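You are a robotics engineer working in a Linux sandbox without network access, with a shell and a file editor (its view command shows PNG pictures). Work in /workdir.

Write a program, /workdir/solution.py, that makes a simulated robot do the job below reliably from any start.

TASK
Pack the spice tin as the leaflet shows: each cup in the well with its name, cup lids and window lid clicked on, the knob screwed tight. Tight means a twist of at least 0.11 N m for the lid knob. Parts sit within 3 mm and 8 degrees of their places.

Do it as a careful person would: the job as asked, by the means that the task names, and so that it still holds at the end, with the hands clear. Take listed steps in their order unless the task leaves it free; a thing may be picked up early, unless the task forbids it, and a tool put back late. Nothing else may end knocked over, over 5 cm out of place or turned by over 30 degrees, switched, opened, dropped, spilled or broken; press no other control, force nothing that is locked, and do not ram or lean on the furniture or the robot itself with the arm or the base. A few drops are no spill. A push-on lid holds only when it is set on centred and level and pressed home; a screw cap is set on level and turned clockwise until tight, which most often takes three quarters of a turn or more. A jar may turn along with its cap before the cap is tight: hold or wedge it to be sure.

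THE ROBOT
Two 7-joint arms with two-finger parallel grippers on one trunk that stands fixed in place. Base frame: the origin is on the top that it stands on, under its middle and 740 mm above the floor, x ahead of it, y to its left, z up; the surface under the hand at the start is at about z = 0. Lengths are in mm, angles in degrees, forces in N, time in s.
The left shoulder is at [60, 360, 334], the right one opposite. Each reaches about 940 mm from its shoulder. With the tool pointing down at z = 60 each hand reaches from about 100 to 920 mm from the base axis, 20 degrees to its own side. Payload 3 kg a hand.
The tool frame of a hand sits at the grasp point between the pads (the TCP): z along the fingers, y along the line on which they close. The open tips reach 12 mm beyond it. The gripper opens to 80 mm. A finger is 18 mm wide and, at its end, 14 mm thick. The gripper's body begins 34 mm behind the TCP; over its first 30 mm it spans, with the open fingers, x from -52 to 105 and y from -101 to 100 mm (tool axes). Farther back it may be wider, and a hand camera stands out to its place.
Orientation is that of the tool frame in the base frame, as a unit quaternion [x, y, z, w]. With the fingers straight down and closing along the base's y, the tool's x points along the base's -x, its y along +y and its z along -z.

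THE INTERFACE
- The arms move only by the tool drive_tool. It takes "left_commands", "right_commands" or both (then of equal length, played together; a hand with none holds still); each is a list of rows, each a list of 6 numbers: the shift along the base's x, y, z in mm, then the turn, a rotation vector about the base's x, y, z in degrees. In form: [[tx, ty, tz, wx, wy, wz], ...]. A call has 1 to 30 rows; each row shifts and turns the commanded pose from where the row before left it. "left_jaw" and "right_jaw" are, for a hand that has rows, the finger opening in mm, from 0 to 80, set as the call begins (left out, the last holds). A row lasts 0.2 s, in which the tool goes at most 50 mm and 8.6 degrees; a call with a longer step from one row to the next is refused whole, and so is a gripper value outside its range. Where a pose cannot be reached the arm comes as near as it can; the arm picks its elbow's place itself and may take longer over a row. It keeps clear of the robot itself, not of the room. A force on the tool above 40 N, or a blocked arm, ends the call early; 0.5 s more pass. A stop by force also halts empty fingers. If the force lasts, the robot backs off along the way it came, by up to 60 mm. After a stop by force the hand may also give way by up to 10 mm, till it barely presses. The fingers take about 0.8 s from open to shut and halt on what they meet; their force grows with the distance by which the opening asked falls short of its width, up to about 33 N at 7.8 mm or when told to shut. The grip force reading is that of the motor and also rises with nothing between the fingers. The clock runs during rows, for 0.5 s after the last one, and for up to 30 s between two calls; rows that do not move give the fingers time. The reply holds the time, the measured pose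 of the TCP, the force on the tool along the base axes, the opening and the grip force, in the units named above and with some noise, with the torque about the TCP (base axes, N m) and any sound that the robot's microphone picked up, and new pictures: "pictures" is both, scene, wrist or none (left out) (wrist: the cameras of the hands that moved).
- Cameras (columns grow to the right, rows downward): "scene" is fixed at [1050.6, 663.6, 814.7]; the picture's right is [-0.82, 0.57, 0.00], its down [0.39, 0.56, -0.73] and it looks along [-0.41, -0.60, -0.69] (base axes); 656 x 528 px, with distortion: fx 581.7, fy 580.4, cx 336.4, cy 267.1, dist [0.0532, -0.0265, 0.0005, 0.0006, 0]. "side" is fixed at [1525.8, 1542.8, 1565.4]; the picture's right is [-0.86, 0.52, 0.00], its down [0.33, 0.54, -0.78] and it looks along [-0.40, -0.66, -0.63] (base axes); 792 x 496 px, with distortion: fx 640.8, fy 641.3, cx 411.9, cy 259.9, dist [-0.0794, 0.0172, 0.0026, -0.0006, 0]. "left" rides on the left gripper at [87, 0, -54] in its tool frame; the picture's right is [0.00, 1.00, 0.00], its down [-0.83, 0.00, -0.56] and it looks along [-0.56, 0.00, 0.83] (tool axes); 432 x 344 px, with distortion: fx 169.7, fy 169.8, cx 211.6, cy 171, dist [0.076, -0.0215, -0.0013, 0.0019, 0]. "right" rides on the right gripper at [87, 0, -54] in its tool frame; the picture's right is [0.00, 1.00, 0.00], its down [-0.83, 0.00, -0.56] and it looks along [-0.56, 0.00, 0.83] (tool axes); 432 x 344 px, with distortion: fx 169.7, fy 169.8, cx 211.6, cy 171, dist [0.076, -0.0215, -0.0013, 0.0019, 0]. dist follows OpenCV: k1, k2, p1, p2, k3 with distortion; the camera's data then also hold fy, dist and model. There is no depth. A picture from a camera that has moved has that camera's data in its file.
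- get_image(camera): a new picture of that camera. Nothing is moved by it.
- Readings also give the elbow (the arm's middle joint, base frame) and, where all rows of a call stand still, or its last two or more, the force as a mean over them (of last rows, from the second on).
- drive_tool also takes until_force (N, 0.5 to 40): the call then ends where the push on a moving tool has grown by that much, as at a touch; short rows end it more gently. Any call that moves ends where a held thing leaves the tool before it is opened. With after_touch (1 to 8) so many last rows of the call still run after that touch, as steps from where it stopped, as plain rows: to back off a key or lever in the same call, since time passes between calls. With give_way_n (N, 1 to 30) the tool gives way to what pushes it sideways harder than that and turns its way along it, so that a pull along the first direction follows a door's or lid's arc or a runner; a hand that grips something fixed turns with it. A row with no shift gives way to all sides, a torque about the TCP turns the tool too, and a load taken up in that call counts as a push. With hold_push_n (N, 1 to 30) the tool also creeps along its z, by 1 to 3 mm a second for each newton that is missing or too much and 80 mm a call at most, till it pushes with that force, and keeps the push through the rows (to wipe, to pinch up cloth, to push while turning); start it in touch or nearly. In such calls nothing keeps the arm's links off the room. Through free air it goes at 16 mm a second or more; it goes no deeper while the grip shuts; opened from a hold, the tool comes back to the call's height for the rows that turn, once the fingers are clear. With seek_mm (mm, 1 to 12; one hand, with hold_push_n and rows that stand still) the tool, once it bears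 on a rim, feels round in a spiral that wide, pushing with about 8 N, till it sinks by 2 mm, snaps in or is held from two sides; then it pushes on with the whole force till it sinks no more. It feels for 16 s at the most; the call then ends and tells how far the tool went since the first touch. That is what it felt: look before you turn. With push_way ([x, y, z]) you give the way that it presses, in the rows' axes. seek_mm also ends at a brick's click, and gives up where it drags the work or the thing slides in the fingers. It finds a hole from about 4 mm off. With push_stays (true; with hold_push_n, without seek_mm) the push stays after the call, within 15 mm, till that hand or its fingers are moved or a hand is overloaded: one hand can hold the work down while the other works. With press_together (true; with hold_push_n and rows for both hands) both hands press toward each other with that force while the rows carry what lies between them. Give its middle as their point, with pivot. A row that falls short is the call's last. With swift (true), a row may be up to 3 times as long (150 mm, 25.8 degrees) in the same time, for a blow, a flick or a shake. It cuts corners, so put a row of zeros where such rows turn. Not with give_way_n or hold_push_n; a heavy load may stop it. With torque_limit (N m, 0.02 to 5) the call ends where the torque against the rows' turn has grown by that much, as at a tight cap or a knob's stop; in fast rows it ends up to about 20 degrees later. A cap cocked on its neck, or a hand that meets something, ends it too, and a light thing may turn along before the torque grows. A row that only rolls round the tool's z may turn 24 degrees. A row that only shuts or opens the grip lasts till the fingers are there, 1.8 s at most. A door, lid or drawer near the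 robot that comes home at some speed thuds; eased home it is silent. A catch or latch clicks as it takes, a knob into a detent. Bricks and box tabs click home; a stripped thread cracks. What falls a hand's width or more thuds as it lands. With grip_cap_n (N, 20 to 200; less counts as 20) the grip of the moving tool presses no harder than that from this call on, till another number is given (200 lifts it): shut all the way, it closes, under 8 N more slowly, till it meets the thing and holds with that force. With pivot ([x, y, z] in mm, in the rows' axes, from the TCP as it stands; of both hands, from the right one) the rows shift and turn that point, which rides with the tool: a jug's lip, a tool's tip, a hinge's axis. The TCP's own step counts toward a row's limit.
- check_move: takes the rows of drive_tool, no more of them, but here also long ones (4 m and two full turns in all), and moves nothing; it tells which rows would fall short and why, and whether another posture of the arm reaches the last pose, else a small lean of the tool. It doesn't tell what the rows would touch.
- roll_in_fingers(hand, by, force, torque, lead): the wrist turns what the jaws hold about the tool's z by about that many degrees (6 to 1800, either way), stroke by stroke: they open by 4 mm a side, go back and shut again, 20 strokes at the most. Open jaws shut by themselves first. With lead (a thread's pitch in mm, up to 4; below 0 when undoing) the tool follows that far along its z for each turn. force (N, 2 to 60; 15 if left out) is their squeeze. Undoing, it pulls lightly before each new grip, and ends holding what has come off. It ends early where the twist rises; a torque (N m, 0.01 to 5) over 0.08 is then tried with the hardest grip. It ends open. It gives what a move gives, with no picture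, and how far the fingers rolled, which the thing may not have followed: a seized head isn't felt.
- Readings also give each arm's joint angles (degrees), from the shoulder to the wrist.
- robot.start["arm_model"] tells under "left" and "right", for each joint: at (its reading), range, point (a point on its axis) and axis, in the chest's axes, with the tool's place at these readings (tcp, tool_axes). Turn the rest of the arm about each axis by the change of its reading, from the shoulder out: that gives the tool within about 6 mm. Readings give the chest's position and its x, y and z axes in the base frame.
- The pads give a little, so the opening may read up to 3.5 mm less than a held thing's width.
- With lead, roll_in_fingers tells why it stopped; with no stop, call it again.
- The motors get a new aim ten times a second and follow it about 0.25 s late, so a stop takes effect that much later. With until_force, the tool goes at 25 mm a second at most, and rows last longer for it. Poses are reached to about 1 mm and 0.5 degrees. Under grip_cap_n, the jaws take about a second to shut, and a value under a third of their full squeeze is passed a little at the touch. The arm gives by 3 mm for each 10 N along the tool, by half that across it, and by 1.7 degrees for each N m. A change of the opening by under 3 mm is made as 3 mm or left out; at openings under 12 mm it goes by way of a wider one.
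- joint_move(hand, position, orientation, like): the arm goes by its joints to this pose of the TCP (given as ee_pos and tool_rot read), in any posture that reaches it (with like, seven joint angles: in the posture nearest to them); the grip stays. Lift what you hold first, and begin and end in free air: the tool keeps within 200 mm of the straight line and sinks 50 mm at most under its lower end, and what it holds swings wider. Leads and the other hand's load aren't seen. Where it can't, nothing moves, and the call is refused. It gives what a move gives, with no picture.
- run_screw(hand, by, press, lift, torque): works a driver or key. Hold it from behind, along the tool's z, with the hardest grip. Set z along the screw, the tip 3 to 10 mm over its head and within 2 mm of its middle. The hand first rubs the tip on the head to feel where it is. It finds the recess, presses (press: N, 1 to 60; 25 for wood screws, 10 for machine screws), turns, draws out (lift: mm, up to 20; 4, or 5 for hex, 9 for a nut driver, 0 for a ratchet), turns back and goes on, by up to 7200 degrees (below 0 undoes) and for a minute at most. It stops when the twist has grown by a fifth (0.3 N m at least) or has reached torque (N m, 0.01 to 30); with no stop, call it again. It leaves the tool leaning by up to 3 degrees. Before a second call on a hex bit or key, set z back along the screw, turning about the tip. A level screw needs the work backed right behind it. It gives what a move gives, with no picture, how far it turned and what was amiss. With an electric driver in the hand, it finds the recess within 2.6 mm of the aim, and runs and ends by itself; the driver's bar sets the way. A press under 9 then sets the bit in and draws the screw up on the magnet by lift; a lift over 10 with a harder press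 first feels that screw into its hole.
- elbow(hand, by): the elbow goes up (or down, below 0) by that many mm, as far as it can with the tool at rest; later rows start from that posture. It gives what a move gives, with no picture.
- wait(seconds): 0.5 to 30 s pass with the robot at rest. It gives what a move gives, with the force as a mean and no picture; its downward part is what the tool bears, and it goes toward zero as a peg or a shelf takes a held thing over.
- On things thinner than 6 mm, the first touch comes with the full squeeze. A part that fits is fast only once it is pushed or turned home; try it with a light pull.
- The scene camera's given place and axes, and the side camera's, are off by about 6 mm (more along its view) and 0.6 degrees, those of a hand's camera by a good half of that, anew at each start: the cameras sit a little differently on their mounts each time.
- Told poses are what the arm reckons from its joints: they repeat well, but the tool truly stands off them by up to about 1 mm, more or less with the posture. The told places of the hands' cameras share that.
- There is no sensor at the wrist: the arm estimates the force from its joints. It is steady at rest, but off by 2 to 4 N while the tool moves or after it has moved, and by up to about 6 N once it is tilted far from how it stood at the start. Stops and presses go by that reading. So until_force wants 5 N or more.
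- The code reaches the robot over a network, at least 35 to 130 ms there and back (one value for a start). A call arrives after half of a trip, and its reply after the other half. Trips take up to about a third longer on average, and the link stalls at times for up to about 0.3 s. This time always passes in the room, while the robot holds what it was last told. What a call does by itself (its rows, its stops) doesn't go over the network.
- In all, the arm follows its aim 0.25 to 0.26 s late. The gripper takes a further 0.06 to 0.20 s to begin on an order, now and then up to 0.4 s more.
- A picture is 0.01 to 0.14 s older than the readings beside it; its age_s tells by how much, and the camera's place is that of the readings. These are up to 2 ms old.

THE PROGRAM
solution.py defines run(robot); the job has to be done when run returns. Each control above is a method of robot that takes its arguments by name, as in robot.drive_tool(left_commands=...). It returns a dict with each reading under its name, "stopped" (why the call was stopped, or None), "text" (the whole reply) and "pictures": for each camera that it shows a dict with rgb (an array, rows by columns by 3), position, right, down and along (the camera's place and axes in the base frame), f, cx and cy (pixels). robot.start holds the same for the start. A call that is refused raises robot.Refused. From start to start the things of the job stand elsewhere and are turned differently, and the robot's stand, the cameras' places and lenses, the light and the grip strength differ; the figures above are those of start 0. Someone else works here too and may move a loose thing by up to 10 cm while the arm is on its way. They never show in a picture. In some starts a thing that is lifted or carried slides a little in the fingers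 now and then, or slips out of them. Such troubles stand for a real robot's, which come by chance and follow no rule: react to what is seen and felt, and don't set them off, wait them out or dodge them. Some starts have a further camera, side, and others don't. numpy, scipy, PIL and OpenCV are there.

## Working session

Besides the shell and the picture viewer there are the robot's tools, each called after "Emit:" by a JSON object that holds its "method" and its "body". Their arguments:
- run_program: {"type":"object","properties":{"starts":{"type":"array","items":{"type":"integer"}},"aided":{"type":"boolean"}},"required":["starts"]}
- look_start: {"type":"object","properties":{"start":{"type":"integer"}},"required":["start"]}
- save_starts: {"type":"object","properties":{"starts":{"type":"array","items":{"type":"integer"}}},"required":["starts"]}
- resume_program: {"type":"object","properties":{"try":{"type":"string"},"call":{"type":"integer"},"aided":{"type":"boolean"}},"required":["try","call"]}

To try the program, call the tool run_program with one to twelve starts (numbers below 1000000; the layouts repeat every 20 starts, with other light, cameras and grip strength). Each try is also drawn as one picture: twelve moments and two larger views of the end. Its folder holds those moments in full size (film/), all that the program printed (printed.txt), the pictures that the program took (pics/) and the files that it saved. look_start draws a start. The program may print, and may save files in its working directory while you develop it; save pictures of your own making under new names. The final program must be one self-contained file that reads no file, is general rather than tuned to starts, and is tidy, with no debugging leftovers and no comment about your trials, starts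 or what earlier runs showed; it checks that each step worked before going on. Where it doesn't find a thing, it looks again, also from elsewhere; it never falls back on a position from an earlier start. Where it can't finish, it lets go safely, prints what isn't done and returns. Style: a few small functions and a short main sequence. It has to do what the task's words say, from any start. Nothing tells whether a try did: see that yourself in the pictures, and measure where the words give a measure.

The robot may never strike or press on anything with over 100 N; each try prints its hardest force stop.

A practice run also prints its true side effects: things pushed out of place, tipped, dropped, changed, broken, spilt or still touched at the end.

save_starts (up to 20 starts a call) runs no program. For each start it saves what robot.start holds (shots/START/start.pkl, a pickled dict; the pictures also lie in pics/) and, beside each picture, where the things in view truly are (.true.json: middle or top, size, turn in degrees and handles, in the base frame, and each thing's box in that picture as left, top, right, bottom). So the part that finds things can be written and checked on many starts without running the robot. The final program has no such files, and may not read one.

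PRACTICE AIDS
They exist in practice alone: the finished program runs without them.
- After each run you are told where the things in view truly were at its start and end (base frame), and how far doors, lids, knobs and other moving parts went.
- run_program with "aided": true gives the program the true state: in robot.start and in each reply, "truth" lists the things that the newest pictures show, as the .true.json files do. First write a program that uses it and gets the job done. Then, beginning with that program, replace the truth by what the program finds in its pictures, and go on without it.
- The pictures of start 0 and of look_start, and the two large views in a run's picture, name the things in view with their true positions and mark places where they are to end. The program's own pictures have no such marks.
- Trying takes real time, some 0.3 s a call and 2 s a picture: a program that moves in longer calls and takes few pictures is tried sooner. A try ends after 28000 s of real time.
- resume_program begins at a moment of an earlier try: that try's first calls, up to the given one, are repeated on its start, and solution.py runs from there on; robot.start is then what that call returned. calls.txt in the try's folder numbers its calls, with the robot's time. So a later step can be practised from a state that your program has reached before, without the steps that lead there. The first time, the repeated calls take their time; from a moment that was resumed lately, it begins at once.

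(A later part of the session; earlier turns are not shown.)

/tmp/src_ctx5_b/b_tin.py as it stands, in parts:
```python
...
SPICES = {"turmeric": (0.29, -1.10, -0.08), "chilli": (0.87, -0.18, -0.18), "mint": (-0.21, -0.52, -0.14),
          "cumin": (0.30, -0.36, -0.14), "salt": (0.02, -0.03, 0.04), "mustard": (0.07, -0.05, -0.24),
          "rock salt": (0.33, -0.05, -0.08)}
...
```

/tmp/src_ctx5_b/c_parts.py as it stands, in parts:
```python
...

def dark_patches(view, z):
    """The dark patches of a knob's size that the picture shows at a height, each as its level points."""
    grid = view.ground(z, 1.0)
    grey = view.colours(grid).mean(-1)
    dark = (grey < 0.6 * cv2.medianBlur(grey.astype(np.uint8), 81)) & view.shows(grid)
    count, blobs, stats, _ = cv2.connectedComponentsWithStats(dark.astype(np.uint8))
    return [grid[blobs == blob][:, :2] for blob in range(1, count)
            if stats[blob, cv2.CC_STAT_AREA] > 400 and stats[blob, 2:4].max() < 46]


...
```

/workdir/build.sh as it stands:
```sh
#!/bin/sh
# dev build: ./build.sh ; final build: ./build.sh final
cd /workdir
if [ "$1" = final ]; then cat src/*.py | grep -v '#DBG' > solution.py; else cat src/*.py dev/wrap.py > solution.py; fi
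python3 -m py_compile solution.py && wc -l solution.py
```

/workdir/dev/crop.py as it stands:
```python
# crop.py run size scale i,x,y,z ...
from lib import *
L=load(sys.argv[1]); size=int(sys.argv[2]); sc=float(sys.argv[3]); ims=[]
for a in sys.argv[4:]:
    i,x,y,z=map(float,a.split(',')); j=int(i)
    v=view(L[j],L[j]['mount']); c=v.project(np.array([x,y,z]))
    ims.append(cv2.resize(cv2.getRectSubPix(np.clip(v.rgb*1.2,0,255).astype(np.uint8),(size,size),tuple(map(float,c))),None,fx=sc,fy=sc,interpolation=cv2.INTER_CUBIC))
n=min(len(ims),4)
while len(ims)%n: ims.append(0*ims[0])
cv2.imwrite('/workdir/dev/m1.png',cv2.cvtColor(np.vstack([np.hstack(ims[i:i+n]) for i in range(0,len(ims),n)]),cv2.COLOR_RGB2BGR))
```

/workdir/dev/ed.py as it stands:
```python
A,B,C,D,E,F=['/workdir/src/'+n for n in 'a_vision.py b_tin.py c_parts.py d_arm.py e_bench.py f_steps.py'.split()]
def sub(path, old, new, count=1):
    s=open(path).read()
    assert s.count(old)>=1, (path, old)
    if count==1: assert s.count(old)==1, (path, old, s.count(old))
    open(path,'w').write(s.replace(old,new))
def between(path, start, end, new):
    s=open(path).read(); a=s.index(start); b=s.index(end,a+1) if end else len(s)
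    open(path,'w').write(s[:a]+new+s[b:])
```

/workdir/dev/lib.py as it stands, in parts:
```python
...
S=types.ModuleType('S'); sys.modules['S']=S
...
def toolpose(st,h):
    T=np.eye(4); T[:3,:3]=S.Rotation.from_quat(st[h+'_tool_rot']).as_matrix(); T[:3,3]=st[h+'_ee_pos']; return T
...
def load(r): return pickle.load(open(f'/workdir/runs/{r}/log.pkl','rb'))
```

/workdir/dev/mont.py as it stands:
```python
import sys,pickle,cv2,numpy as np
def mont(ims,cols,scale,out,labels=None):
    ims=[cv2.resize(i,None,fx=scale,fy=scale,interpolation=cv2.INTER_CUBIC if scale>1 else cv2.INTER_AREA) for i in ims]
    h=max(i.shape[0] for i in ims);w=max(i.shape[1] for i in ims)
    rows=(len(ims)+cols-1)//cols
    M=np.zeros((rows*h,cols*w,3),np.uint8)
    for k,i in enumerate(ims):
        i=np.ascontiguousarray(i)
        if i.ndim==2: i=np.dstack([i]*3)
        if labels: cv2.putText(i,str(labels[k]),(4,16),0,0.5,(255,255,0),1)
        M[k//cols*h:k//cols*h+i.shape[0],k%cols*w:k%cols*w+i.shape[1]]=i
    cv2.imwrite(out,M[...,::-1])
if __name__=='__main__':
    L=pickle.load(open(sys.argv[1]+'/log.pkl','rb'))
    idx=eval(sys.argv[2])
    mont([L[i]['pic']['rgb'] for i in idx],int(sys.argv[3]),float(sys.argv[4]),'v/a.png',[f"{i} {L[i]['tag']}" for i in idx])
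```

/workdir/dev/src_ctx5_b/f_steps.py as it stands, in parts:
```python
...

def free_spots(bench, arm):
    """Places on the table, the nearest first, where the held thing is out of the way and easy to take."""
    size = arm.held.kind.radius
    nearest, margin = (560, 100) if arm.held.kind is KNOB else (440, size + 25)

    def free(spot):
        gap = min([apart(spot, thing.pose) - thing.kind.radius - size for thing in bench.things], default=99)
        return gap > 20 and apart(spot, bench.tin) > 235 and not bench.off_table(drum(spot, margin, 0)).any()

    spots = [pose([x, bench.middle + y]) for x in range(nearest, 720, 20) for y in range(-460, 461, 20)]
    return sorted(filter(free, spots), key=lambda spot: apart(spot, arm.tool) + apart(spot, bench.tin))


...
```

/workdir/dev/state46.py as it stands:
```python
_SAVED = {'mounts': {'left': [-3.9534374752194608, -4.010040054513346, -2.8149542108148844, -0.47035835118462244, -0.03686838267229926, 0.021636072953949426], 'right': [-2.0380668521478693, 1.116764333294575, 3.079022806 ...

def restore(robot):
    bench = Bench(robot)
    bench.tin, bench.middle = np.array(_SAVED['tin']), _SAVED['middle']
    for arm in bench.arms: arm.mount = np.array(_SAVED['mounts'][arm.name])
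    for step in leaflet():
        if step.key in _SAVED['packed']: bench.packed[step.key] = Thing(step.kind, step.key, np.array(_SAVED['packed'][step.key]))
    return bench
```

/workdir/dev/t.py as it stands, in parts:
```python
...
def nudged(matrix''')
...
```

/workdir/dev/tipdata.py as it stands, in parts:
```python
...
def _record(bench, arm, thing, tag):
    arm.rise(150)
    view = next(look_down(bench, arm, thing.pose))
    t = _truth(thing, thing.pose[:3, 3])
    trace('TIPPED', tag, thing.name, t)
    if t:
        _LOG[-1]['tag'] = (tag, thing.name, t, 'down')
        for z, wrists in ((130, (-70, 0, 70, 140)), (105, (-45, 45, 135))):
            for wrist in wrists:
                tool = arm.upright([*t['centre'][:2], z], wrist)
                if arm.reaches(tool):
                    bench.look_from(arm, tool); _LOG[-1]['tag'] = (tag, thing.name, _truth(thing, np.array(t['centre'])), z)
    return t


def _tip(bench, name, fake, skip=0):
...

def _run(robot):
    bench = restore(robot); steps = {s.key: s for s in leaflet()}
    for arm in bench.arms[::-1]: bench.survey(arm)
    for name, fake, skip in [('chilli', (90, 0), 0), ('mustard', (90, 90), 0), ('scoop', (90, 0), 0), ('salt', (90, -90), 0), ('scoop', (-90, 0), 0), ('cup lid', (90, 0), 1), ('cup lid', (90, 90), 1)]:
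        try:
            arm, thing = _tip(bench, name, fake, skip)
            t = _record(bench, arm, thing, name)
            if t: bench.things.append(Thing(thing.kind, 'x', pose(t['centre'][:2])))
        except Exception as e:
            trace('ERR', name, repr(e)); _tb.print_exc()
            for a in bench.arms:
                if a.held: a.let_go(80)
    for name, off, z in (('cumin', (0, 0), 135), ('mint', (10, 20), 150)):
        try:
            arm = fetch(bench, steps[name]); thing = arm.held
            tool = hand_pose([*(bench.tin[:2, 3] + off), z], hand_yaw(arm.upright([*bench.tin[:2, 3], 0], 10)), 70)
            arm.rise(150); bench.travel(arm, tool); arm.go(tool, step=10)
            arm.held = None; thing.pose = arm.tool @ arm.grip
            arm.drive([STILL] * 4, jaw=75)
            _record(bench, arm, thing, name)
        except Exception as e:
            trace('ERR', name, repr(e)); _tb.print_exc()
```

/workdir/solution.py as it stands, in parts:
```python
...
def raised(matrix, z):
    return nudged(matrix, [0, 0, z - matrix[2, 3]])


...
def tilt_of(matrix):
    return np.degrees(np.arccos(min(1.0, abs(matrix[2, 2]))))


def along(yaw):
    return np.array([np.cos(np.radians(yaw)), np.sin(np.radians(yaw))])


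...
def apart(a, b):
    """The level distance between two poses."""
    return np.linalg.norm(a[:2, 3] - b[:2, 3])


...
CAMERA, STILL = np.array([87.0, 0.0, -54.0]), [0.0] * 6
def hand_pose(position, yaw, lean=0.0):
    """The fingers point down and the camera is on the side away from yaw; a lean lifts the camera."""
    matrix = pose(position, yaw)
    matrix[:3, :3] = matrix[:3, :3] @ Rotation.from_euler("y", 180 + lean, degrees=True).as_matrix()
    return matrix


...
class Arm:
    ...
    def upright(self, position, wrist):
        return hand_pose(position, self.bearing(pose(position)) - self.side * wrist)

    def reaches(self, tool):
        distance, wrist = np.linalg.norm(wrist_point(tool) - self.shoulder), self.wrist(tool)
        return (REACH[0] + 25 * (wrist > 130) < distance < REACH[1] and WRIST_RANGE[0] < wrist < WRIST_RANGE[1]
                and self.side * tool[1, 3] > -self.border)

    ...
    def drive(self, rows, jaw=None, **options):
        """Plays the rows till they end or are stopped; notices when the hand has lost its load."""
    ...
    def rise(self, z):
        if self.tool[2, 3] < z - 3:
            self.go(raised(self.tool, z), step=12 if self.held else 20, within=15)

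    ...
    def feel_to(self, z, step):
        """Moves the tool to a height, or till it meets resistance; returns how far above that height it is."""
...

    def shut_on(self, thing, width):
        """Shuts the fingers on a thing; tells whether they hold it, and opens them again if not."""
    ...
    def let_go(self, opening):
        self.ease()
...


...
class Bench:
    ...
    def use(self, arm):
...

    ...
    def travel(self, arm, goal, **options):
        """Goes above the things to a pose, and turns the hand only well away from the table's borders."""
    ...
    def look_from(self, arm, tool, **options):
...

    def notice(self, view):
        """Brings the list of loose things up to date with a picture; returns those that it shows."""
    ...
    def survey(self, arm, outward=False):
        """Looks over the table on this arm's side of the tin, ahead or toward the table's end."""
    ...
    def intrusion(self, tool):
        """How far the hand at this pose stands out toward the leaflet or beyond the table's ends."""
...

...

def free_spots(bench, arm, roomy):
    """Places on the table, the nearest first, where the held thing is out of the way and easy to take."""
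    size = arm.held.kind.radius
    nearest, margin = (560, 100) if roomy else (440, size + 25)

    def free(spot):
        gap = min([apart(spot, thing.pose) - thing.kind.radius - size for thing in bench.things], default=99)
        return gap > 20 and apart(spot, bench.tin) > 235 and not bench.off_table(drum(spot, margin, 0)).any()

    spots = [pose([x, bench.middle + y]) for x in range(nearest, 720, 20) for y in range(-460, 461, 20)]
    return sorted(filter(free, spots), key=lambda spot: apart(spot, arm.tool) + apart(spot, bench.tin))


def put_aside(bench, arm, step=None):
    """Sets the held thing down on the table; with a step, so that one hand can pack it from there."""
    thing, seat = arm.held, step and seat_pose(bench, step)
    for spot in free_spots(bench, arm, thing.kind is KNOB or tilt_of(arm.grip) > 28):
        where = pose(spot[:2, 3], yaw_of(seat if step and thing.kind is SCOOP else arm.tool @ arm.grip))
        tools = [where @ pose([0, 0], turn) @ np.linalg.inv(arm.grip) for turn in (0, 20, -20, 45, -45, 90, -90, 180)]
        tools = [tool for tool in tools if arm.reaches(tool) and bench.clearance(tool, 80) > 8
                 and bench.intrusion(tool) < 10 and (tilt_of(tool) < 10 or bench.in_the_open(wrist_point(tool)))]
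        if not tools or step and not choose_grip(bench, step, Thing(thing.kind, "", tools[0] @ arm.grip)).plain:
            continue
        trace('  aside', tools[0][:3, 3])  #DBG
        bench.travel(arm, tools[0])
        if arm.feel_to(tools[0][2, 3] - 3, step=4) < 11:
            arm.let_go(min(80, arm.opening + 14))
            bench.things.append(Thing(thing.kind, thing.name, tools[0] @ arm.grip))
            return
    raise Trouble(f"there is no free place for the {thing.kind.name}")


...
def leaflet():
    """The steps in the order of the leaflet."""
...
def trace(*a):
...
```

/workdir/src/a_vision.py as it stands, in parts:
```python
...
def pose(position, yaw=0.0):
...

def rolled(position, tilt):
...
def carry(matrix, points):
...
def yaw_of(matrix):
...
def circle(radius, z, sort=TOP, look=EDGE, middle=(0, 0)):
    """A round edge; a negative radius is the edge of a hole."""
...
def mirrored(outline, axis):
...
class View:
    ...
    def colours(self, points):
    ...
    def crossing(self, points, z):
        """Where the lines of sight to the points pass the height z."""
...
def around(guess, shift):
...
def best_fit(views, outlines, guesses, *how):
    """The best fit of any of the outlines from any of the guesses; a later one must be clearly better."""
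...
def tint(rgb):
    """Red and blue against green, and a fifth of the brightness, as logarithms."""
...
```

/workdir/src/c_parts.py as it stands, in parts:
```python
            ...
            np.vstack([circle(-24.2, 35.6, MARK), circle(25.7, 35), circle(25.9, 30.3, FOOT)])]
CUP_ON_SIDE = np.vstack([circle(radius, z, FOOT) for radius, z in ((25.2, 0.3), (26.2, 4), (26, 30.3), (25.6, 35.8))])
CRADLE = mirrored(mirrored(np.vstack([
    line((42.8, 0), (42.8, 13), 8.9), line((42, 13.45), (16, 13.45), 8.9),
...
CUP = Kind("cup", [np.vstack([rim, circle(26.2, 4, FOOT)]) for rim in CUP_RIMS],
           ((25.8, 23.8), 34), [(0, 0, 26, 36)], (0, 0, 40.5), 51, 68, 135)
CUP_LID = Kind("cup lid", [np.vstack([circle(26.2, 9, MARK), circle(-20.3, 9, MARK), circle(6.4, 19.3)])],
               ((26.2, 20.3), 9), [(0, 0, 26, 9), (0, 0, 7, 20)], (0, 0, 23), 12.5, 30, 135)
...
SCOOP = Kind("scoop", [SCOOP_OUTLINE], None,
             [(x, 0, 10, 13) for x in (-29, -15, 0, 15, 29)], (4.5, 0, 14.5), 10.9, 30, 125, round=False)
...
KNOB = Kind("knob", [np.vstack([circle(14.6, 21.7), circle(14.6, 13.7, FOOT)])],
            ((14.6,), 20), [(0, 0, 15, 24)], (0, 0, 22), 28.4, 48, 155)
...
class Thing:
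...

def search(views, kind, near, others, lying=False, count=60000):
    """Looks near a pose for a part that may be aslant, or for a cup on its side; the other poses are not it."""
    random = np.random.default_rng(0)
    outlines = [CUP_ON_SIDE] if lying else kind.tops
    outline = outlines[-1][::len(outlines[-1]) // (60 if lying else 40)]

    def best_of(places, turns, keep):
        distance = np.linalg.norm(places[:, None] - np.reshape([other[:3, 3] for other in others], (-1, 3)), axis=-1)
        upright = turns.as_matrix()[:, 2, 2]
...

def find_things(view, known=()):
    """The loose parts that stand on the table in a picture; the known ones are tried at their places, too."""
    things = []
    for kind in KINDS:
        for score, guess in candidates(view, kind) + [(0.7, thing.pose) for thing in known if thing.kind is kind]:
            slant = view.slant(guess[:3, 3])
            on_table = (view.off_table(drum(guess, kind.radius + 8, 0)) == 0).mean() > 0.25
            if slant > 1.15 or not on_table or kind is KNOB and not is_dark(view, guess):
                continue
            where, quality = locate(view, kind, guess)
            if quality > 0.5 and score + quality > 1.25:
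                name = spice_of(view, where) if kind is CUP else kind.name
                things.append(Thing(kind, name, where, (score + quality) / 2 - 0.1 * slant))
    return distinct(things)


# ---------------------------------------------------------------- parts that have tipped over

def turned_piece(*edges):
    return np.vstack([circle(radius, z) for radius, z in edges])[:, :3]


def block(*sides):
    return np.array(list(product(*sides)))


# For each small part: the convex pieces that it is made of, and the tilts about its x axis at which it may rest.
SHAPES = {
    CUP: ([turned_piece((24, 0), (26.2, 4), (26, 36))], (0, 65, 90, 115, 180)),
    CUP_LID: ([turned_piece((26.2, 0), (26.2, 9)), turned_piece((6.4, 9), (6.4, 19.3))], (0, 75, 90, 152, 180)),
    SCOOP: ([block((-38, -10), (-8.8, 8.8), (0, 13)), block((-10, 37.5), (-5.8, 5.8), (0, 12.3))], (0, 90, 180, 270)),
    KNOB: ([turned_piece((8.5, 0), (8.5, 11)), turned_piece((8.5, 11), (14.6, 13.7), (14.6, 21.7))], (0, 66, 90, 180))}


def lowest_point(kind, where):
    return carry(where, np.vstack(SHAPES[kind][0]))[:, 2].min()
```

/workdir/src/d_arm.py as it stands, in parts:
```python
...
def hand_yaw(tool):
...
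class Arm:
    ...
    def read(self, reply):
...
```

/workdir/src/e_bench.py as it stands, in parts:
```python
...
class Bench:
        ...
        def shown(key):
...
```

```bash
cd /workdir/dev && python3 - <<'E'
from ed import *
old=open('/workdir/dev/src_ctx5_b/c_parts.py').read()
search=old[old.index('def search('):old.index('def dark_patches')]
between(C,'def search(','def find_things',search)
between(C,'CUP_ON_SIDE = ','CRADLE = mirrored(','')
between(C,'# ---------------------------------------------------------------- parts that have tipped over',None,'''# ---------------------------------------------------------------- parts that have tipped over

def turned_piece(*edges):
    return np.vstack([circle(radius, z)[::2] for radius, z in edges])[:, :3]


def block(*sides):
    return np.array(list(product(*sides)), float)


# The convex pieces of the small parts, each with how far it shows the part's own colour.
PIECES = {
    CUP: [(turned_piece((25, 0), (26.2, 4)), 0), (turned_piece((26.2, 4), (26.2, 30.3)), 1),
          (turned_piece((26, 30.3), (25.7, 36)), 0), (turned_piece((23, 36)), 0.5)],
    CUP_LID: [(turned_piece((26.2, 0), (26.2, 9)), 1), (turned_piece((6.4, 9), (6.4, 19.3)), 1)],
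    SCOOP: [(block((-37, -10), (-8.8, 8.8), (0, 12.8)), 1), (block((-10, 37.5), (-5.8, 5.8), (0, 12.3)), 1),
            (block((-35, -12), (-7, 7), (12.8,)), 0.3)],
    KNOB: [(turned_piece((8.5, 0), (8.5, 11)), 1), (turned_piece((8.5, 11), (14.6, 13.7), (14.6, 21.7)), 1)]}
# The tilts about their x axis at which they may come to rest.
RESTS = {CUP: (0, 65, 90), CUP_LID: (0, 90, 152, 180), SCOOP: (0, 90, 180, 270), KNOB: (0, 66, 90, 180)}
COLOURS = {**SPICES, "cup lid": (0, 0, 0.12), "scoop": (0.35, -0.42, 0.03), "knob": (0, 0, -0.3)}


def lowest_point(kind, where):
    return min(carry(where, points)[:, 2].min() for points, _ in PIECES[kind])


def likeness(view, grid, thing):
    """How much each point of a grid has the colour of a part."""
    miss = (tint(view.colours(grid)) - COLOURS[thing.name]) * [1, 1, 2]
    return np.exp(-(miss ** 2).sum(-1) / 0.35 ** 2).astype(np.float32)


def tipped_pose(views, thing, spot, floors):
    """The pose in which a part that rests near a spot on one of the floors fits the pictures best, and how well."""
    kind, half = thing.kind, int(1.25 * thing.kind.radius) + 12
    ticks = np.arange(-half - 20.0, half + 20)

    def sharp(image):
        return cv2.GaussianBlur(image, (0, 0), 0.8) - cv2.GaussianBlur(image, (0, 0), 2.5)

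    def shape(view, where, level):
        image = np.zeros((2 * half, 2 * half), np.uint8)
        pieces = [(carry(where, points), shade) for points, shade in PIECES[kind]]
        for points, shade in sorted(pieces, key=lambda piece: np.sum((piece[0].mean(0) - where[:3, 3]) * (view.eye - where[:3, 3]))):
            corners = 8 * (view.crossing(points, level) - spot + half)
            cv2.fillConvexPoly(image, cv2.convexHull(corners.astype(np.int32)), 255 * shade, cv2.LINE_AA, 3)
        return sharp(image.astype(np.float32))

    fits = []
    for floor in floors:
        level = floor + kind.height / 2
        grid = np.dstack([*np.meshgrid(spot[0] + ticks, spot[1] + ticks), np.full((len(ticks),) * 2, level)])
        images = [sharp(likeness(view, grid, thing)) for view in views]
        for tilt in RESTS[kind]:
            for yaw in range(0, 360, 360 if kind.round and tilt % 180 == 0 else 6):
                where = pose(spot, yaw) @ rolled([0, 0, 0], tilt) @ pose([0, 0, -kind.height / 2])
                where[2, 3] += floor - lowest_point(kind, where)
                match = np.mean([cv2.matchTemplate(image, shape(view, where, level), cv2.TM_CCORR_NORMED)
                                 for view, image in zip(views, images)], axis=0)
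                _, quality, _, corner = cv2.minMaxLoc(match)
                fits.append((nudged(where, [*(np.array(corner) - 20), 0]), quality))
    return fits  #DBG
    return max(fits, key=lambda result: result[1])
''')
E
cat > t2.py <<'E'
from lib import *
L=load('041_start46'); M=load('040_start46'); N=load('040_start50')
def go(LL,idx,c,kind,name,floors=(0,)):
    V=[view(LL[i],LL[i]['mount']) for i in idx]; t=time.time()
    R=S.tipped_pose(V,S.Thing(kind,name,None),np.array([c[0]+5.,c[1]-4]),floors)
    print(name,idx,c,round(time.time()-t,1)); shown=[]
    for w,q in sorted(R,key=lambda r:-r[1]):
        if any(w[:3,2]@o[:3,2]>0.93 and (kind.round or w[:3,0]@o[:3,0]>0.9) for o in shown): continue
        shown.append(w); print('   ',S.carry(w,np.array([0,0,kind.height/2])),w[:3,2],round(S.yaw_of(w)),round(q,2))
        if len(shown)>3: break
if __name__=='__main__':
    for idx in ((13,14,15),(14,15,16),(13,14,15,16),(17,18,19)): go(L,idx,(634,-468,26),S.CUP,'mustard')
    for idx in ((47,48,49),(43,44,45,46)): go(M,idx,(701,-183,31),S.CUP,'salt')
    for idx in ((36,37,38),(37,38,39),(51,52,53,54)): go(L,idx,(503,-85,30),S.CUP,'cumin',range(4,48,4))
    go(N,(104,105),(708,-211,9),S.SCOOP,'scoop')
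    go(L,(26,27,28),(717,262,10),S.CUP_LID,'cup lid')
E
cd .. && python3 dev/t2.py
```

```text
mustard (13, 14, 15) (634, -468, 26) 0.3
    [ 632.   -467.     26.18] [-1.  0.  0.] -90 0.48
    [ 634.   -467.     26.18] [ 1. -0.  0.] 90 0.43
    [ 649.   -463.     30.26] [0.86 0.28 0.42] 108 0.16
    [ 647.   -469.     30.26] [ 0.9  -0.09  0.42] 84 0.14
mustard (14, 15, 16) (634, -468, 26) 0.3
    [ 633.   -468.     26.18] [-1.  0.  0.] -90 0.37
    [ 635.   -468.     26.18] [ 1. -0.  0.] 90 0.34
    [ 635.   -468.     30.26] [ 0.91 -0.    0.42] 90 0.16
    [ 640.   -463.     26.18] [0.1  0.99 0.  ] 174 0.13
mustard (13, 14, 15, 16) (634, -468, 26) 0.5
    [ 632.   -468.     26.18] [-1.  0.  0.] -90 0.39
    [ 634.   -468.     26.18] [ 1. -0.  0.] 90 0.35
    [ 635.   -468.     30.26] [ 0.91 -0.    0.42] 90 0.14
    [ 640.   -464.     26.18] [0.1  0.99 0.  ] 174 0.11
mustard (17, 18, 19) (634, -468, 26) 0.4
    [ 633.   -468.     26.18] [-1.  0.  0.] -90 0.4
    [ 635.   -468.     26.18] [ 1. -0.  0.] 90 0.35
    [ 647.   -463.     30.26] [0.89 0.19 0.42] 102 0.14
    [ 642.   -461.     30.26] [0.61 0.67 0.42] 138 0.13
salt (47, 48, 49) (701, -183, 31) 0.3
    [ 700.   -180.     30.26] [-0.45  0.78  0.42] -150 0.35
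    [ 688.   -185.     30.26] [-0.09  0.9   0.42] -174 0.18
    [ 700.   -181.     30.26] [-0.19 -0.89  0.42] -12 0.15
    [ 687.   -168.     26.18] [-0.1  -0.99  0.  ] -6 0.15
salt (43, 44, 45, 46) (701, -183, 31) 0.5
    [ 700.   -181.     30.26] [-0.37  0.83  0.42] -156 0.4
    [ 705.   -192.     26.18] [-0.1   0.99  0.  ] -174 0.17
    [ 687.   -167.     26.18] [ 0. -1.  0.] 0 0.15
    [ 686.   -184.     30.26] [0.   0.91 0.42] 180 0.15
cumin (36, 37, 38) (503, -85, 30) 3.8
    [500.   -86.    30.18] [-0.74 -0.67  0.  ] -48 0.57
    [502.   -85.    30.18] [0.74 0.67 0.  ] 132 0.47
    [510.   -73.    38.26] [0.53 0.73 0.42] 144 0.2
    [493.   -94.    42.26] [ 0.53 -0.73  0.42] 36 0.18
cumin (37, 38, 39) (503, -85, 30) 3.9
    [502.   -84.    30.18] [0.74 0.67 0.  ] 132 0.52
    [501.   -86.    30.18] [-0.74 -0.67  0.  ] -48 0.5
    [516.   -80.    38.26] [0.83 0.37 0.42] 114 0.22
    [494.   -94.    34.26] [-0.61 -0.67  0.42] -42 0.15
cumin (51, 52, 53, 54) (503, -85, 30) 5.2
    [501.   -82.    30.18] [0.74 0.67 0.  ] 132 0.54
    [500.   -84.    30.18] [-0.74 -0.67  0.  ] -48 0.53
    [511.   -70.    34.26] [0.45 0.78 0.42] 150 0.2
    [512.   -77.    38.26] [0.78 0.45 0.42] 120 0.17
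scoop (104, 105) (708, -211, 9) 0.6
    [ 707.  -214.     8.8] [-0.98  0.21 -0.  ] 78 0.41
    [ 706.  -216.     8.8] [-0.99  0.1   0.  ] -96 0.39
    [ 706.  -214.     6.3] [ 0. -0. -1.] 78 0.37
    [ 707.  -215.     8.8] [ 0.98 -0.21  0.  ] 78 0.34
cup lid (26, 27, 28) (717, 262, 10) 0.3
    [718.   261.    11.41] [ 0.47 -0.05 -0.88] 84 0.38
    [716.  261.    9.3] [ 0. -0. -1.] 0 0.36
    [718. 261.  10.] [0. 0. 1.] 0 0.34
    [717.   259.    11.41] [ 0.28 -0.38 -0.88] 36 0.33
```

```bash
cd /workdir/dev && python3 - <<'E'
from ed import *
sub(F,'def free_spots(bench, arm, roomy):','def free_spots(bench, arm):')
sub(F,'(560, 100) if roomy else','(560, 100) if arm.held.kind is KNOB else')
sub(F,'free_spots(bench, arm, thing.kind is KNOB or tilt_of(arm.grip) > 28)','free_spots(bench, arm)')
sub(F,'for turn in (0, 20, -20, 45, -45, 90, -90, 180)]','for turn in sorted(range(-160, 181, 20), key=abs)]')
s=open('tipdata.py').read()
s=s.replace('''        for z, wrists in ((130, (-70, 0, 70, 140)), (105, (-45, 45, 135))):
            for wrist in wrists:
                tool = arm.upright([*t['centre'][:2], z], wrist)
                if arm.reaches(tool):''','''        for z, wrists in ((110, (-90, 0, 90, 180)), (111, (135, 45, -45))):
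            for wrist in wrists:
                tool = arm.upright([*t['centre'][:2], z], wrist) @ pose([35, 0])
                if arm.reaches(tool) and bench.intrusion(tool) < 70:''')
s=s[:s.index('def _run(')]+'''
def _flip(bench, skip, last):
    thing = sorted([t for t in bench.things if t.name == 'cup lid'], key=lambda t: -t.pose[1, 3])[skip]
    arm = bench.use(bench.left)
    thing = [o for o in bench.notice(bench.look_from(arm, arm.upright([*thing.pose[:2, 3], 125], 0), jaw=80)) if o.name == 'cup lid' and apart(o.pose, thing.pose) < 15][0]
    bench.things.remove(thing)
    tool = hand_pose([*thing.pose[:2, 3], 16], -170, -30); tool = nudged(tool, [*(6.5 * along(-170 + 180)), 0])
    bench.travel(arm, tool, jaw=72); arm.go(nudged(tool, [0, 0, 40]), step=14, within=0.7); arm.feel_to(16, step=3.5)
    assert arm.shut_on(thing, 52); arm.grip = np.linalg.inv(arm.tool) @ thing.pose
    arm.rise(140); tool = hand_pose([*(thing.pose[:2, 3] - [10, 0]), 80], -170, last); arm.go(raised(tool, 140), tool, step=10)
    arm.held = None; thing.pose = pose(arm.tool[:2, 3]); arm.drive([STILL] * 4, jaw=75)
    return arm, thing

def _run(robot):
    bench = restore(robot); steps = {s.key: s for s in leaflet()}
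    for arm in bench.arms[::-1]: bench.survey(arm)
    for name, fake, skip in [('flip', 92, 2), ('flip', 92, 2), ('mustard', (90, 90), 0), ('scoop', (90, 0), 0), ('scoop', (-90, 0), 0), ('turmeric', (90, 90), 0), ('salt', (90, 90), 0), ('rock salt', (90, -90), 0), ('cumin', (90, 90), 0)]:
        try:
            arm, thing = _flip(bench, skip, fake) if name == 'flip' else _tip(bench, name, fake, skip)
            t = _record(bench, arm, thing, name)
            if t: bench.things.append(Thing(thing.kind, 'x', pose(t['centre'][:2])))
        except Exception as e:
            trace('ERR', name, repr(e))
            for a in bench.arms:
                if a.held: a.let_go(80)
'''
open('tipdata.py','w').write(s)
E
cd .. && ./build.sh && cat dev/state46.py dev/tipdata.py >> solution.py
```

```text
1658 solution.py
```

Emit:
{"method": "resume_program", "body": {"try": "040_start46", "call": 47, "aided": true}}

```text
start 46: the program ran to its end; ended at 503 s after 200 calls; force stops 1, the hardest at 40 N; side effects: none; picture: runs/042_start46/film.png
truly, at the start (base frame, mm): spice tin middle [506.0, -84.0, 41.0], turned 86.0 degrees; turmeric cup middle [688.0, -381.0, 18.0], turned 64.0 degrees; chilli cup middle [682.0, -596.0, 18.0], turned -18.0 degrees; mint cup middle [732.0, -282.0, 18.0], turned 92.0 degrees; cumin cup middle [703.0, -99.0, 18.0], turned 166.0 degrees; salt cup middle [698.0, -175.0, 18.0], turned 90.0 degrees; mustard cup middle [726.0, -487.0, 18.0], turned -175.0 degrees; rock salt cup middle [461.0, -516.0, 18.0], turned -115.0 degrees; inner lid middle [509.0, -351.0, 10.0], turned 92.0 degrees; spice scoop middle [660.0, -261.0, 7.0], turned 75.0 degrees; spice scoop middle [651.0, 27.0, 7.0], turned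 91.0 degrees; cup lid middle [714.0, -9.0, 10.0], turned 119.0 degrees; cup lid middle [725.0, 85.0, 10.0], turned -50.0 degrees; cup lid middle [675.0, 170.0, 10.0], turned 88.0 degrees; cup lid middle [709.0, 251.0, 10.0], turned 80.0 degrees; cup lid middle [573.0, 413.0, 10.0], turned -69.0 degrees
truly, at the end (base frame, mm): spice tin middle [506.0, -84.0, 41.0], turned 86.0 degrees; turmeric cup middle [674.0, -355.0, 26.0], turned 91.0 degrees; chilli cup middle [682.0, -596.0, 18.0], turned -18.0 degrees; mint cup middle [732.0, -282.0, 18.0], turned 92.0 degrees; cumin cup middle [703.0, -99.0, 18.0], turned 166.0 degrees; salt cup middle [698.0, -175.0, 18.0], turned 90.0 degrees; mustard cup middle [675.0, -487.0, 26.0], turned 90.0 degrees; rock salt cup middle [425.0, -519.0, 18.0], turned -58.0 degrees; inner lid middle [509.0, -351.0, 10.0], turned 92.0 degrees; spice scoop middle [660.0, -263.0, 7.0], turned 64.0 degrees; spice scoop middle [630.0, 345.0, 7.0], turned 71.0 degrees; cup lid middle [714.0, -9.0, 10.0], turned 119.0 degrees; cup lid middle [725.0, 85.0, 10.0], turned -50.0 degrees; cup lid middle [656.0, 168.0, 10.0], turned 111.0 degrees; cup lid middle [689.0, 247.0, 10.0], turned 114.0 degrees; cup lid middle [573.0, 413.0, 10.0], turned -69.0 degrees
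[33 p11 162s] TIPPED flip cup lid {'name': 'cup lid', 'centre': [688.0, 246.0, 10.0], 'size': [52.0, 52.0, 20.0], 'yaw': 114.0, 'tilt': 180, 'foot_top_z': [0.0, 20.0]}
[58 p19 214s] STOP stopped in row 23 (left hand): the force on the tool passed its limit at 40 N (the readings are from after the stop); the commanded pose is now the me 1, the hardest at 40 N
[58 p19 214s] ERR flip OutOfReach('the left arm was stopped on its way')
[77 p21 258s] TIPPED mustard mustard {'name': 'mustard cup', 'centre': [675.0, -487.0, 26.0], 'size': [52.0, 52.0, 36.0], 'yaw': 90.0, 'tilt': 90, 'foot_top_z': [-3.0, 55.0]}
[101 p29 305s] ERR scoop Trouble('there is no free place for the scoop')
[121 p31 350s] TIPPED scoop scoop {'name': 'spice scoop', 'centre': [630.0, 345.0, 7.0], 'size': [76.0, 18.0, 13.0], 'yaw': 71.0, 'tilt': 0, 'foot_top_z': [0.0, 13.0]}
[151 p40 413s] TIPPED turmeric turmeric {'name': 'turmeric cup', 'centre': [674.0, -355.0, 26.0], 'size': [52.0, 52.0, 36.0], 'yaw': 91.0, 'tilt': 90, 'foot_top_z': [-5.0, 56.0]}
[167 p48 442s] ERR salt Trouble('no hand can get at the fallen cup')
[184 p50 470s] TIPPED rock salt rock salt {'name': 'rock salt cup', 'centre': [425.0, -519.0, 18.0], 'size': [52.0, 52.0, 36.0], 'yaw': -58.0, 'tilt': 0, 'foot_top_z': [0.0, 36.0]}
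[200 p58 503s] ERR cumin Trouble('no hand can get at the fallen cup')
[200 p58 503s] END 0 1, the hardest at 40 N
```

```bash
cd /workdir && grep 'tip \|aside\|TIPPED\|ERR' runs/042_start46/trace.txt | cut -c1-130; python3 dev/crop.py 042_start46 100 3.5 11,688,246,10 12,688,246,10 13,688,246,10 14,688,246,10 22,675,-487,26 23,675,-487,26 24,675,-487,26 25,675,-487,26 41,674,-355,26 42,674,-355,26 43,674,-355,26 44,674,-355,26
```

```text
[33 p11 162s] TIPPED flip cup lid {'name': 'cup lid', 'centre': [688.0, 246.0, 10.0], 'size': [52.0, 52.0, 20.0], 'yaw': 114.0, 't
[58 p19 214s] ERR flip OutOfReach('the left arm was stopped on its way')
[63 p20 226s]   tip right [ 729.6 -487.    23.2] yaw -180 lean 30 50.0
[70 p20 243s]   aside [ 680.  -481.5   31.9]
[77 p21 258s] TIPPED mustard mustard {'name': 'mustard cup', 'centre': [675.0, -487.0, 26.0], 'size': [52.0, 52.0, 36.0], 'yaw': 9
[93 p29 288s]   tip right [ 659.2 -261.1   17. ] yaw -195 lean 0 50.0
[101 p29 305s] ERR scoop Trouble('there is no free place for the scoop')
[106 p30 317s]   tip left [653.6  27.4  17. ] yaw -1 lean 25 50.0
[114 p30 331s]   aside [640.  338.5  18.2]
[121 p31 350s] TIPPED scoop scoop {'name': 'spice scoop', 'centre': [630.0, 345.0, 7.0], 'size': [76.0, 18.0, 13.0], 'yaw': 71.0, 
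[138 p39 381s]   tip right [ 690.7 -380.6   23.2] yaw -180 lean 30 50.0
[144 p39 398s]   aside [ 680.  -361.5   32. ]
[151 p40 413s] TIPPED turmeric turmeric {'name': 'turmeric cup', 'centre': [674.0, -355.0, 26.0], 'size': [52.0, 52.0, 36.0], 'yaw
[167 p48 442s] ERR salt Trouble('no hand can get at the fallen cup')
[169 p49 446s]   tip right [ 461.6 -515.4   24. ] yaw 0 lean 0 50.0
[177 p49 459s]   aside [ 460.  -501.5   34.3]
[184 p50 470s] TIPPED rock salt rock salt {'name': 'rock salt cup', 'centre': [425.0, -519.0, 18.0], 'size': [52.0, 52.0, 36.0], '
[200 p58 503s] ERR cumin Trouble('no hand can get at the fallen cup')
```

View /workdir/dev/m1.png

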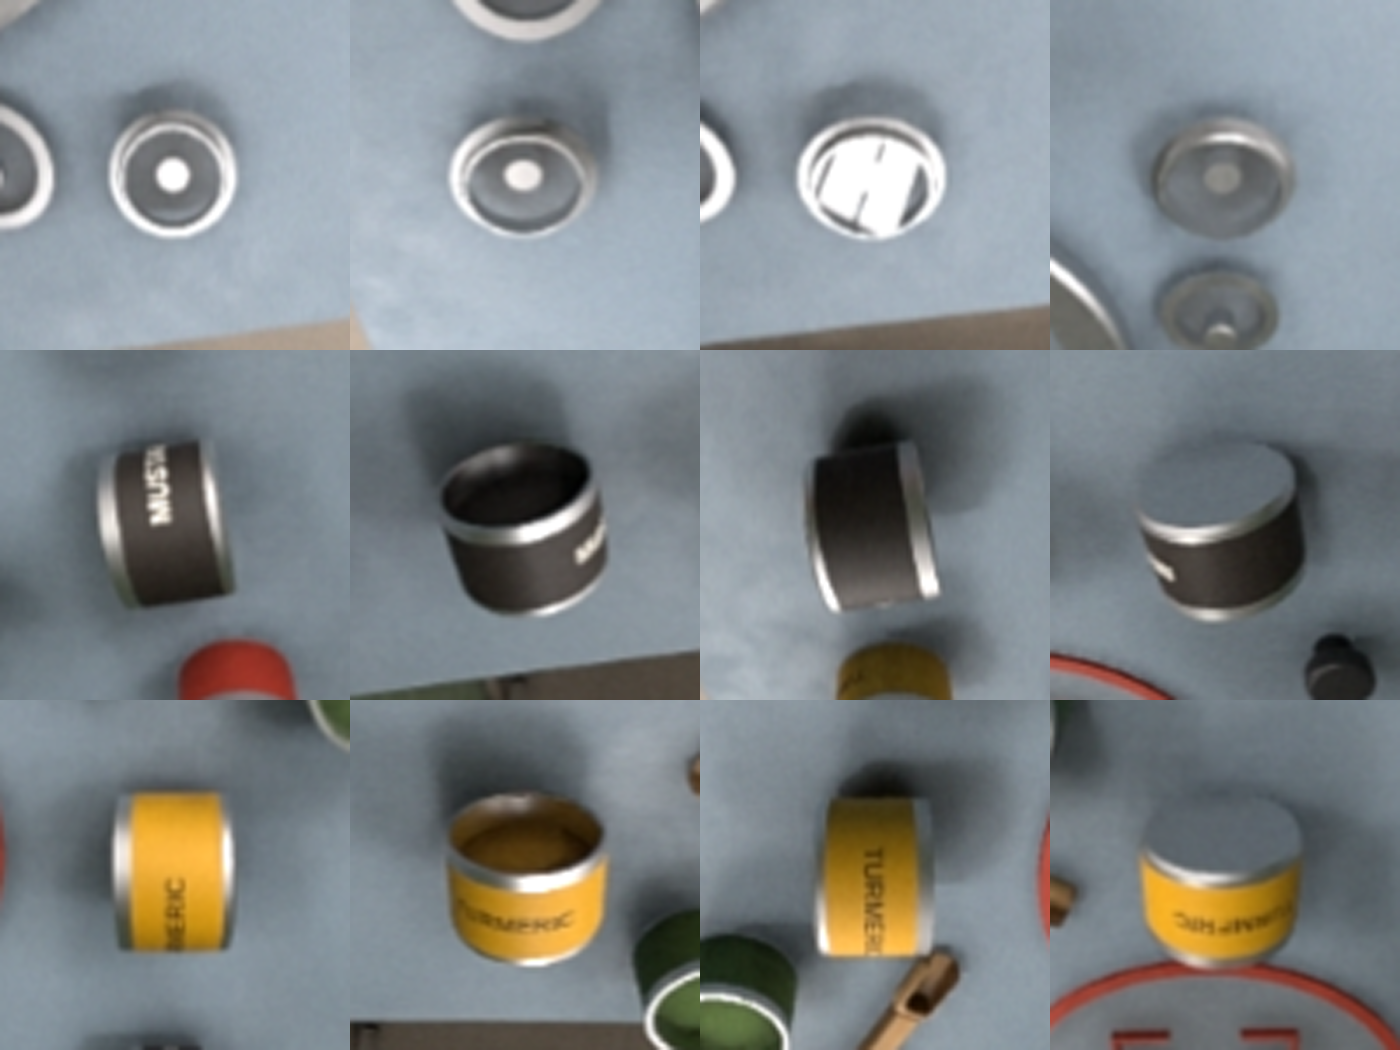

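```bash
cd /workdir && cat > dev/t3.py <<'E'
from t2 import *
K=load('042_start46')
for i,l in enumerate(K):
    if l['tag']: print(i,l['tag'][0],l['tag'][3],round(S.hand_yaw(toolpose(l['state'],l['cam']))),end=' | ')
print()
for idx in ((22,23,24,25),(26,27,28),(22,24,25),(22,23,24)): go(K,idx,(675,-487,26),S.CUP,'mustard')
for idx in ((41,42,43,44),(45,46,47),(41,43,44)): go(K,idx,(674,-355,26),S.CUP,'turmeric')
for idx in ((32,33,34,35),(36,37,38)): go(K,idx,(630,345,7),S.SCOOP,'scoop')
for idx in ((51,52,53,54),): go(K,idx,(425,-519,18),S.CUP,'rock salt')
E
python3 dev/t3.py; cat > dev/t4.py <<'E'
from lib import *
K=load('042_start46'); L=load('041_start46')
c=S.circle
for name,F in (('a',np.vstack([c(26.2,19.3,S.MARK),c(-20.3,11,S.MARK),c(6.4,11.5,S.MARK)])),('b',np.vstack([c(26.4,19.3,S.MARK),c(-20.3,12,S.MARK),c(6.4,12,S.MARK),c(26.2,10.5,S.FOOT)])),('up',S.CUP_LID.outlines[0])):
  for LL,idx,p in ((K,(11,),(688,246)),(K,(12,13,14),(688,246)),(K,(13,14,15),(688,246)),(K,(16,17,18),(688,246)),(L,(26,27,28),(717,262)),(L,(27,28,29),(717,262)),(L,(30,31,32),(717,262))):
    V=[view(LL[i],LL[i]['mount']) for i in idx]
    w,q=S.best_fit(V,[F],S.around(S.pose(p),3),(4,4,0.01,0,0,0)); w2,q2=S.best_fit(V,[F],[S.pose([*p,z]) for z in (-5,0,5,10)],(4,4,4,6,6,0))
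    print(name,idx,w[:3,3],round(q,2),'free',w2[:3,3],round(S.tilt_of(w2)),round(q2,2))
for i in range(11,19):
    v=view(K[i],K[i]['mount']); print(i,[(t.name,t.pose[:2,3],round(t.score,2)) for t in S.find_things(v) if S.apart(t.pose,S.pose([688,246]))<30])
for i in list(range(21,29))+list(range(40,48)):
    v=view(K[i],K[i]['mount']); print(i,[(t.name,t.pose[:2,3],round(t.score,2)) for t in S.find_things(v) if min(S.apart(t.pose,S.pose(p)) for p in ([675,-487],[674,-355] if i>30 else [0,0]))<30])
E
python3 dev/t4.py
```

```text
11 flip down -10 | 12 flip 110 79 | 13 flip 110 -10 | 14 flip 110 -100 | 15 flip 110 -190 | 16 flip 111 -145 | 17 flip 111 -55 | 18 flip 111 35 | 21 mustard down -11 | 22 mustard 110 -102 | 23 mustard 110 -11 | 24 mustard 110 78 | 25 mustard 110 -191 | 26 mustard 111 -237 | 27 mustard 111 33 | 28 mustard 111 -57 | 31 scoop down -2 | 32 scoop 110 88 | 33 scoop 110 -2 | 34 scoop 110 -91 | 35 scoop 110 -181 | 36 scoop 111 -137 | 37 scoop 111 -47 | 38 scoop 111 44 | 40 turmeric down 0 | 41 turmeric 110 -89 | 42 turmeric 110 0 | 43 turmeric 110 -270 | 44 turmeric 110 -180 | 45 turmeric 111 -224 | 46 turmeric 111 45 | 47 turmeric 111 -44 | 50 rock salt down -19 | 51 rock salt 110 -114 | 52 rock salt 110 -24 | 53 rock salt 110 67 | 54 rock salt 110 -204 | 55 rock salt 111 -249 | 56 rock salt 111 22 | 57 rock salt 111 -69 | 
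mustard (22, 23, 24, 25) (675, -487, 26) 0.6
    [ 675.   -487.     26.18] [ 1. -0.  0.] 90 0.41
    [ 673.   -487.     26.18] [-1.  0.  0.] -90 0.37
    [ 689.   -489.     30.26] [ 0.9  -0.09  0.42] 84 0.14
    [ 667.   -489.     26.18] [-0.87 -0.5   0.  ] -60 0.12
mustard (26, 27, 28) (675, -487, 26) 0.4
    [ 673.   -487.     26.18] [-1.  0.  0.] -90 0.37
    [ 675.   -487.     26.18] [ 1. -0.  0.] 90 0.37
    [ 672.   -487.     30.26] [-0.91  0.    0.42] -90 0.15
    [ 675.   -487.     26.18] [-0.31 -0.95  0.  ] -18 0.14
mustard (22, 24, 25) (675, -487, 26) 0.4
    [ 675.   -487.     26.18] [ 1. -0.  0.] 90 0.4
    [ 673.   -487.     26.18] [-1.  0.  0.] -90 0.39
    [ 698.   -485.     30.26] [ 0.91 -0.    0.42] 90 0.16
    [ 670.   -487.     26.18] [0.91 0.41 0.  ] 114 0.15
mustard (22, 23, 24) (675, -487, 26) 0.4
    [ 675.   -487.     26.18] [ 1. -0.  0.] 90 0.44
    [ 673.   -487.     26.18] [-1.  0.  0.] -90 0.36
    [ 687.   -471.     30.26] [ 0.91 -0.    0.42] 90 0.15
    [ 670.   -491.     26.18] [0.91 0.41 0.  ] 114 0.13
turmeric (41, 42, 43, 44) (674, -355, 26) 0.5
    [ 671.   -356.     26.18] [-1.  0.  0.] -90 0.29
    [ 676.   -352.     26.18] [ 1. -0.  0.] 90 0.2
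    [ 689.   -339.     26.18] [0. 1. 0.] 180 0.13
    [ 660.   -356.     30.26] [-0.9  -0.09  0.42] -84 0.12
turmeric (45, 46, 47) (674, -355, 26) 0.4
    [ 674.   -351.     26.18] [-1.  0.  0.] -90 0.27
    [ 676.   -351.     26.18] [ 1. -0.  0.] 90 0.27
    [ 699.   -342.     30.26] [ 0.78 -0.45  0.42] 60 0.15
    [ 671.   -355.     26.18] [0.91 0.41 0.  ] 114 0.14
turmeric (41, 43, 44) (674, -355, 26) 0.4
    [ 671.   -356.     26.18] [-1.  0.  0.] -90 0.3
    [ 676.   -354.     26.18] [0.99 0.1  0.  ] 96 0.2
    [ 689.   -339.     26.18] [0. 1. 0.] 180 0.14
    [ 661.   -355.     30.26] [-0.91  0.    0.42] -90 0.14
scoop (32, 33, 34, 35) (630, 345, 7) 1.2
    [632.  343.    8.8] [ 0.91 -0.41 -0.  ] -114 0.31
    [628.  345.    6.3] [-0.  0. -1.] -102 0.26
    [628.  344.    6.5] [0. 0. 1.] 72 0.26
    [632.  344.    8.8] [-0.91  0.41  0.  ] -114 0.25
scoop (36, 37, 38) (630, 345, 7) 0.9
    [627.  344.    6.3] [-0.  0. -1.] -102 0.32
    [627.  345.    8.8] [-0.98  0.21  0.  ] -102 0.31
    [627.  345.    8.8] [ 0.98 -0.21 -0.  ] -102 0.3
    [627.  343.    6.5] [0. 0. 1.] -102 0.28
rock salt (51, 52, 53, 54) (425, -519, 18) 0.5
    [ 424. -518.   18.] [0. 0. 1.] 0 0.61
    [ 428.   -509.     30.26] [ 0.83 -0.37  0.42] 66 0.14
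    [ 420.   -511.     30.26] [-0.91  0.    0.42] -90 0.12
    [ 421.   -515.     26.18] [-0.87 -0.5   0.  ] -60 0.11
a (11,) [686.79 245.44  -0.  ] 0.88 free [688.93 244.65  -4.5 ] 4 0.87
a (12, 13, 14) [687.67 244.78  -0.  ] 0.51 free [688.33 246.61  -2.05] 7 0.51
a (13, 14, 15) [687.16 245.46  -0.  ] 0.49 free [685.9  247.2   -1.91] 9 0.58
a (16, 17, 18) [687.5  245.15  -0.  ] 0.55 free [688.48 246.76  -2.34] 7 0.59
a (26, 27, 28) [715.66 260.63  -0.  ] 0.39 free [716.76 260.88  -2.42] 3 0.5
a (27, 28, 29) [716.1  262.34  -0.  ] 0.42 free [718.63 259.02  -3.92] 13 0.5
a (30, 31, 32) [715.22 261.28  -0.  ] 0.42 free [719.36 262.57  -4.87] 13 0.54
b (11,) [686.94 245.3   -0.  ] 0.83 free [689.16 244.7   -6.01] 3 0.86
b (12, 13, 14) [688.15 244.79  -0.  ] 0.52 free [688.39 246.51  -3.04] 2 0.49
b (13, 14, 15) [687.8  245.35   0.  ] 0.46 free [687.14 247.07  -1.13] 8 0.5
b (16, 17, 18) [687.52 245.14  -0.  ] 0.52 free [686.54 246.18  -0.89] 8 0.58
b (26, 27, 28) [715.47 260.72  -0.  ] 0.43 free [716.48 260.73  -3.  ] 2 0.58
b (27, 28, 29) [715.93 262.22  -0.  ] 0.41 free [717.91 258.09  -4.08] 12 0.56
b (30, 31, 32) [715.14 261.26  -0.  ] 0.43 free [716.19 260.9   -3.67] 2 0.57
up (11,) [691.13 244.58   0.  ] 0.75 free [690.04 244.76   3.61] 17 0.89
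up (12, 13, 14) [689.53 246.59   0.  ] 0.43 free [687.15 244.75   3.63] 3 0.64
up (13, 14, 15) [689.19 243.92   0.  ] 0.43 free [686.94 244.23   2.79] 5 0.52
up (16, 17, 18) [689.08 244.55   0.  ] 0.42 free [687.07 245.2    3.73] 3 0.63
up (26, 27, 28) [716.26 261.16  -0.  ] 0.91 free [716.45 261.16  -0.53] 1 0.91
up (27, 28, 29) [716.15 261.4   -0.  ] 0.82 free [716.23 261.06  -0.71] 1 0.82
up (30, 31, 32) [716.16 261.42  -0.  ] 0.9 free [716.19 261.22  -0.52] 1 0.91
11 [('cup lid', array([691.07, 244.54]), np.float64(0.76))]
12 [('cup lid', array([689.57, 252.88]), np.float64(0.64))]
13 [('cup lid', array([692.85, 245.41]), np.float64(0.6))]
14 []
15 []
16 []
17 []
18 [('cup lid', array([694.05, 249.53]), np.float64(0.71))]
21 []
22 []
23 []
24 []
25 []
26 []
27 []
28 []
40 []
41 []
42 []
43 []
44 []
45 []
46 []
47 []
```

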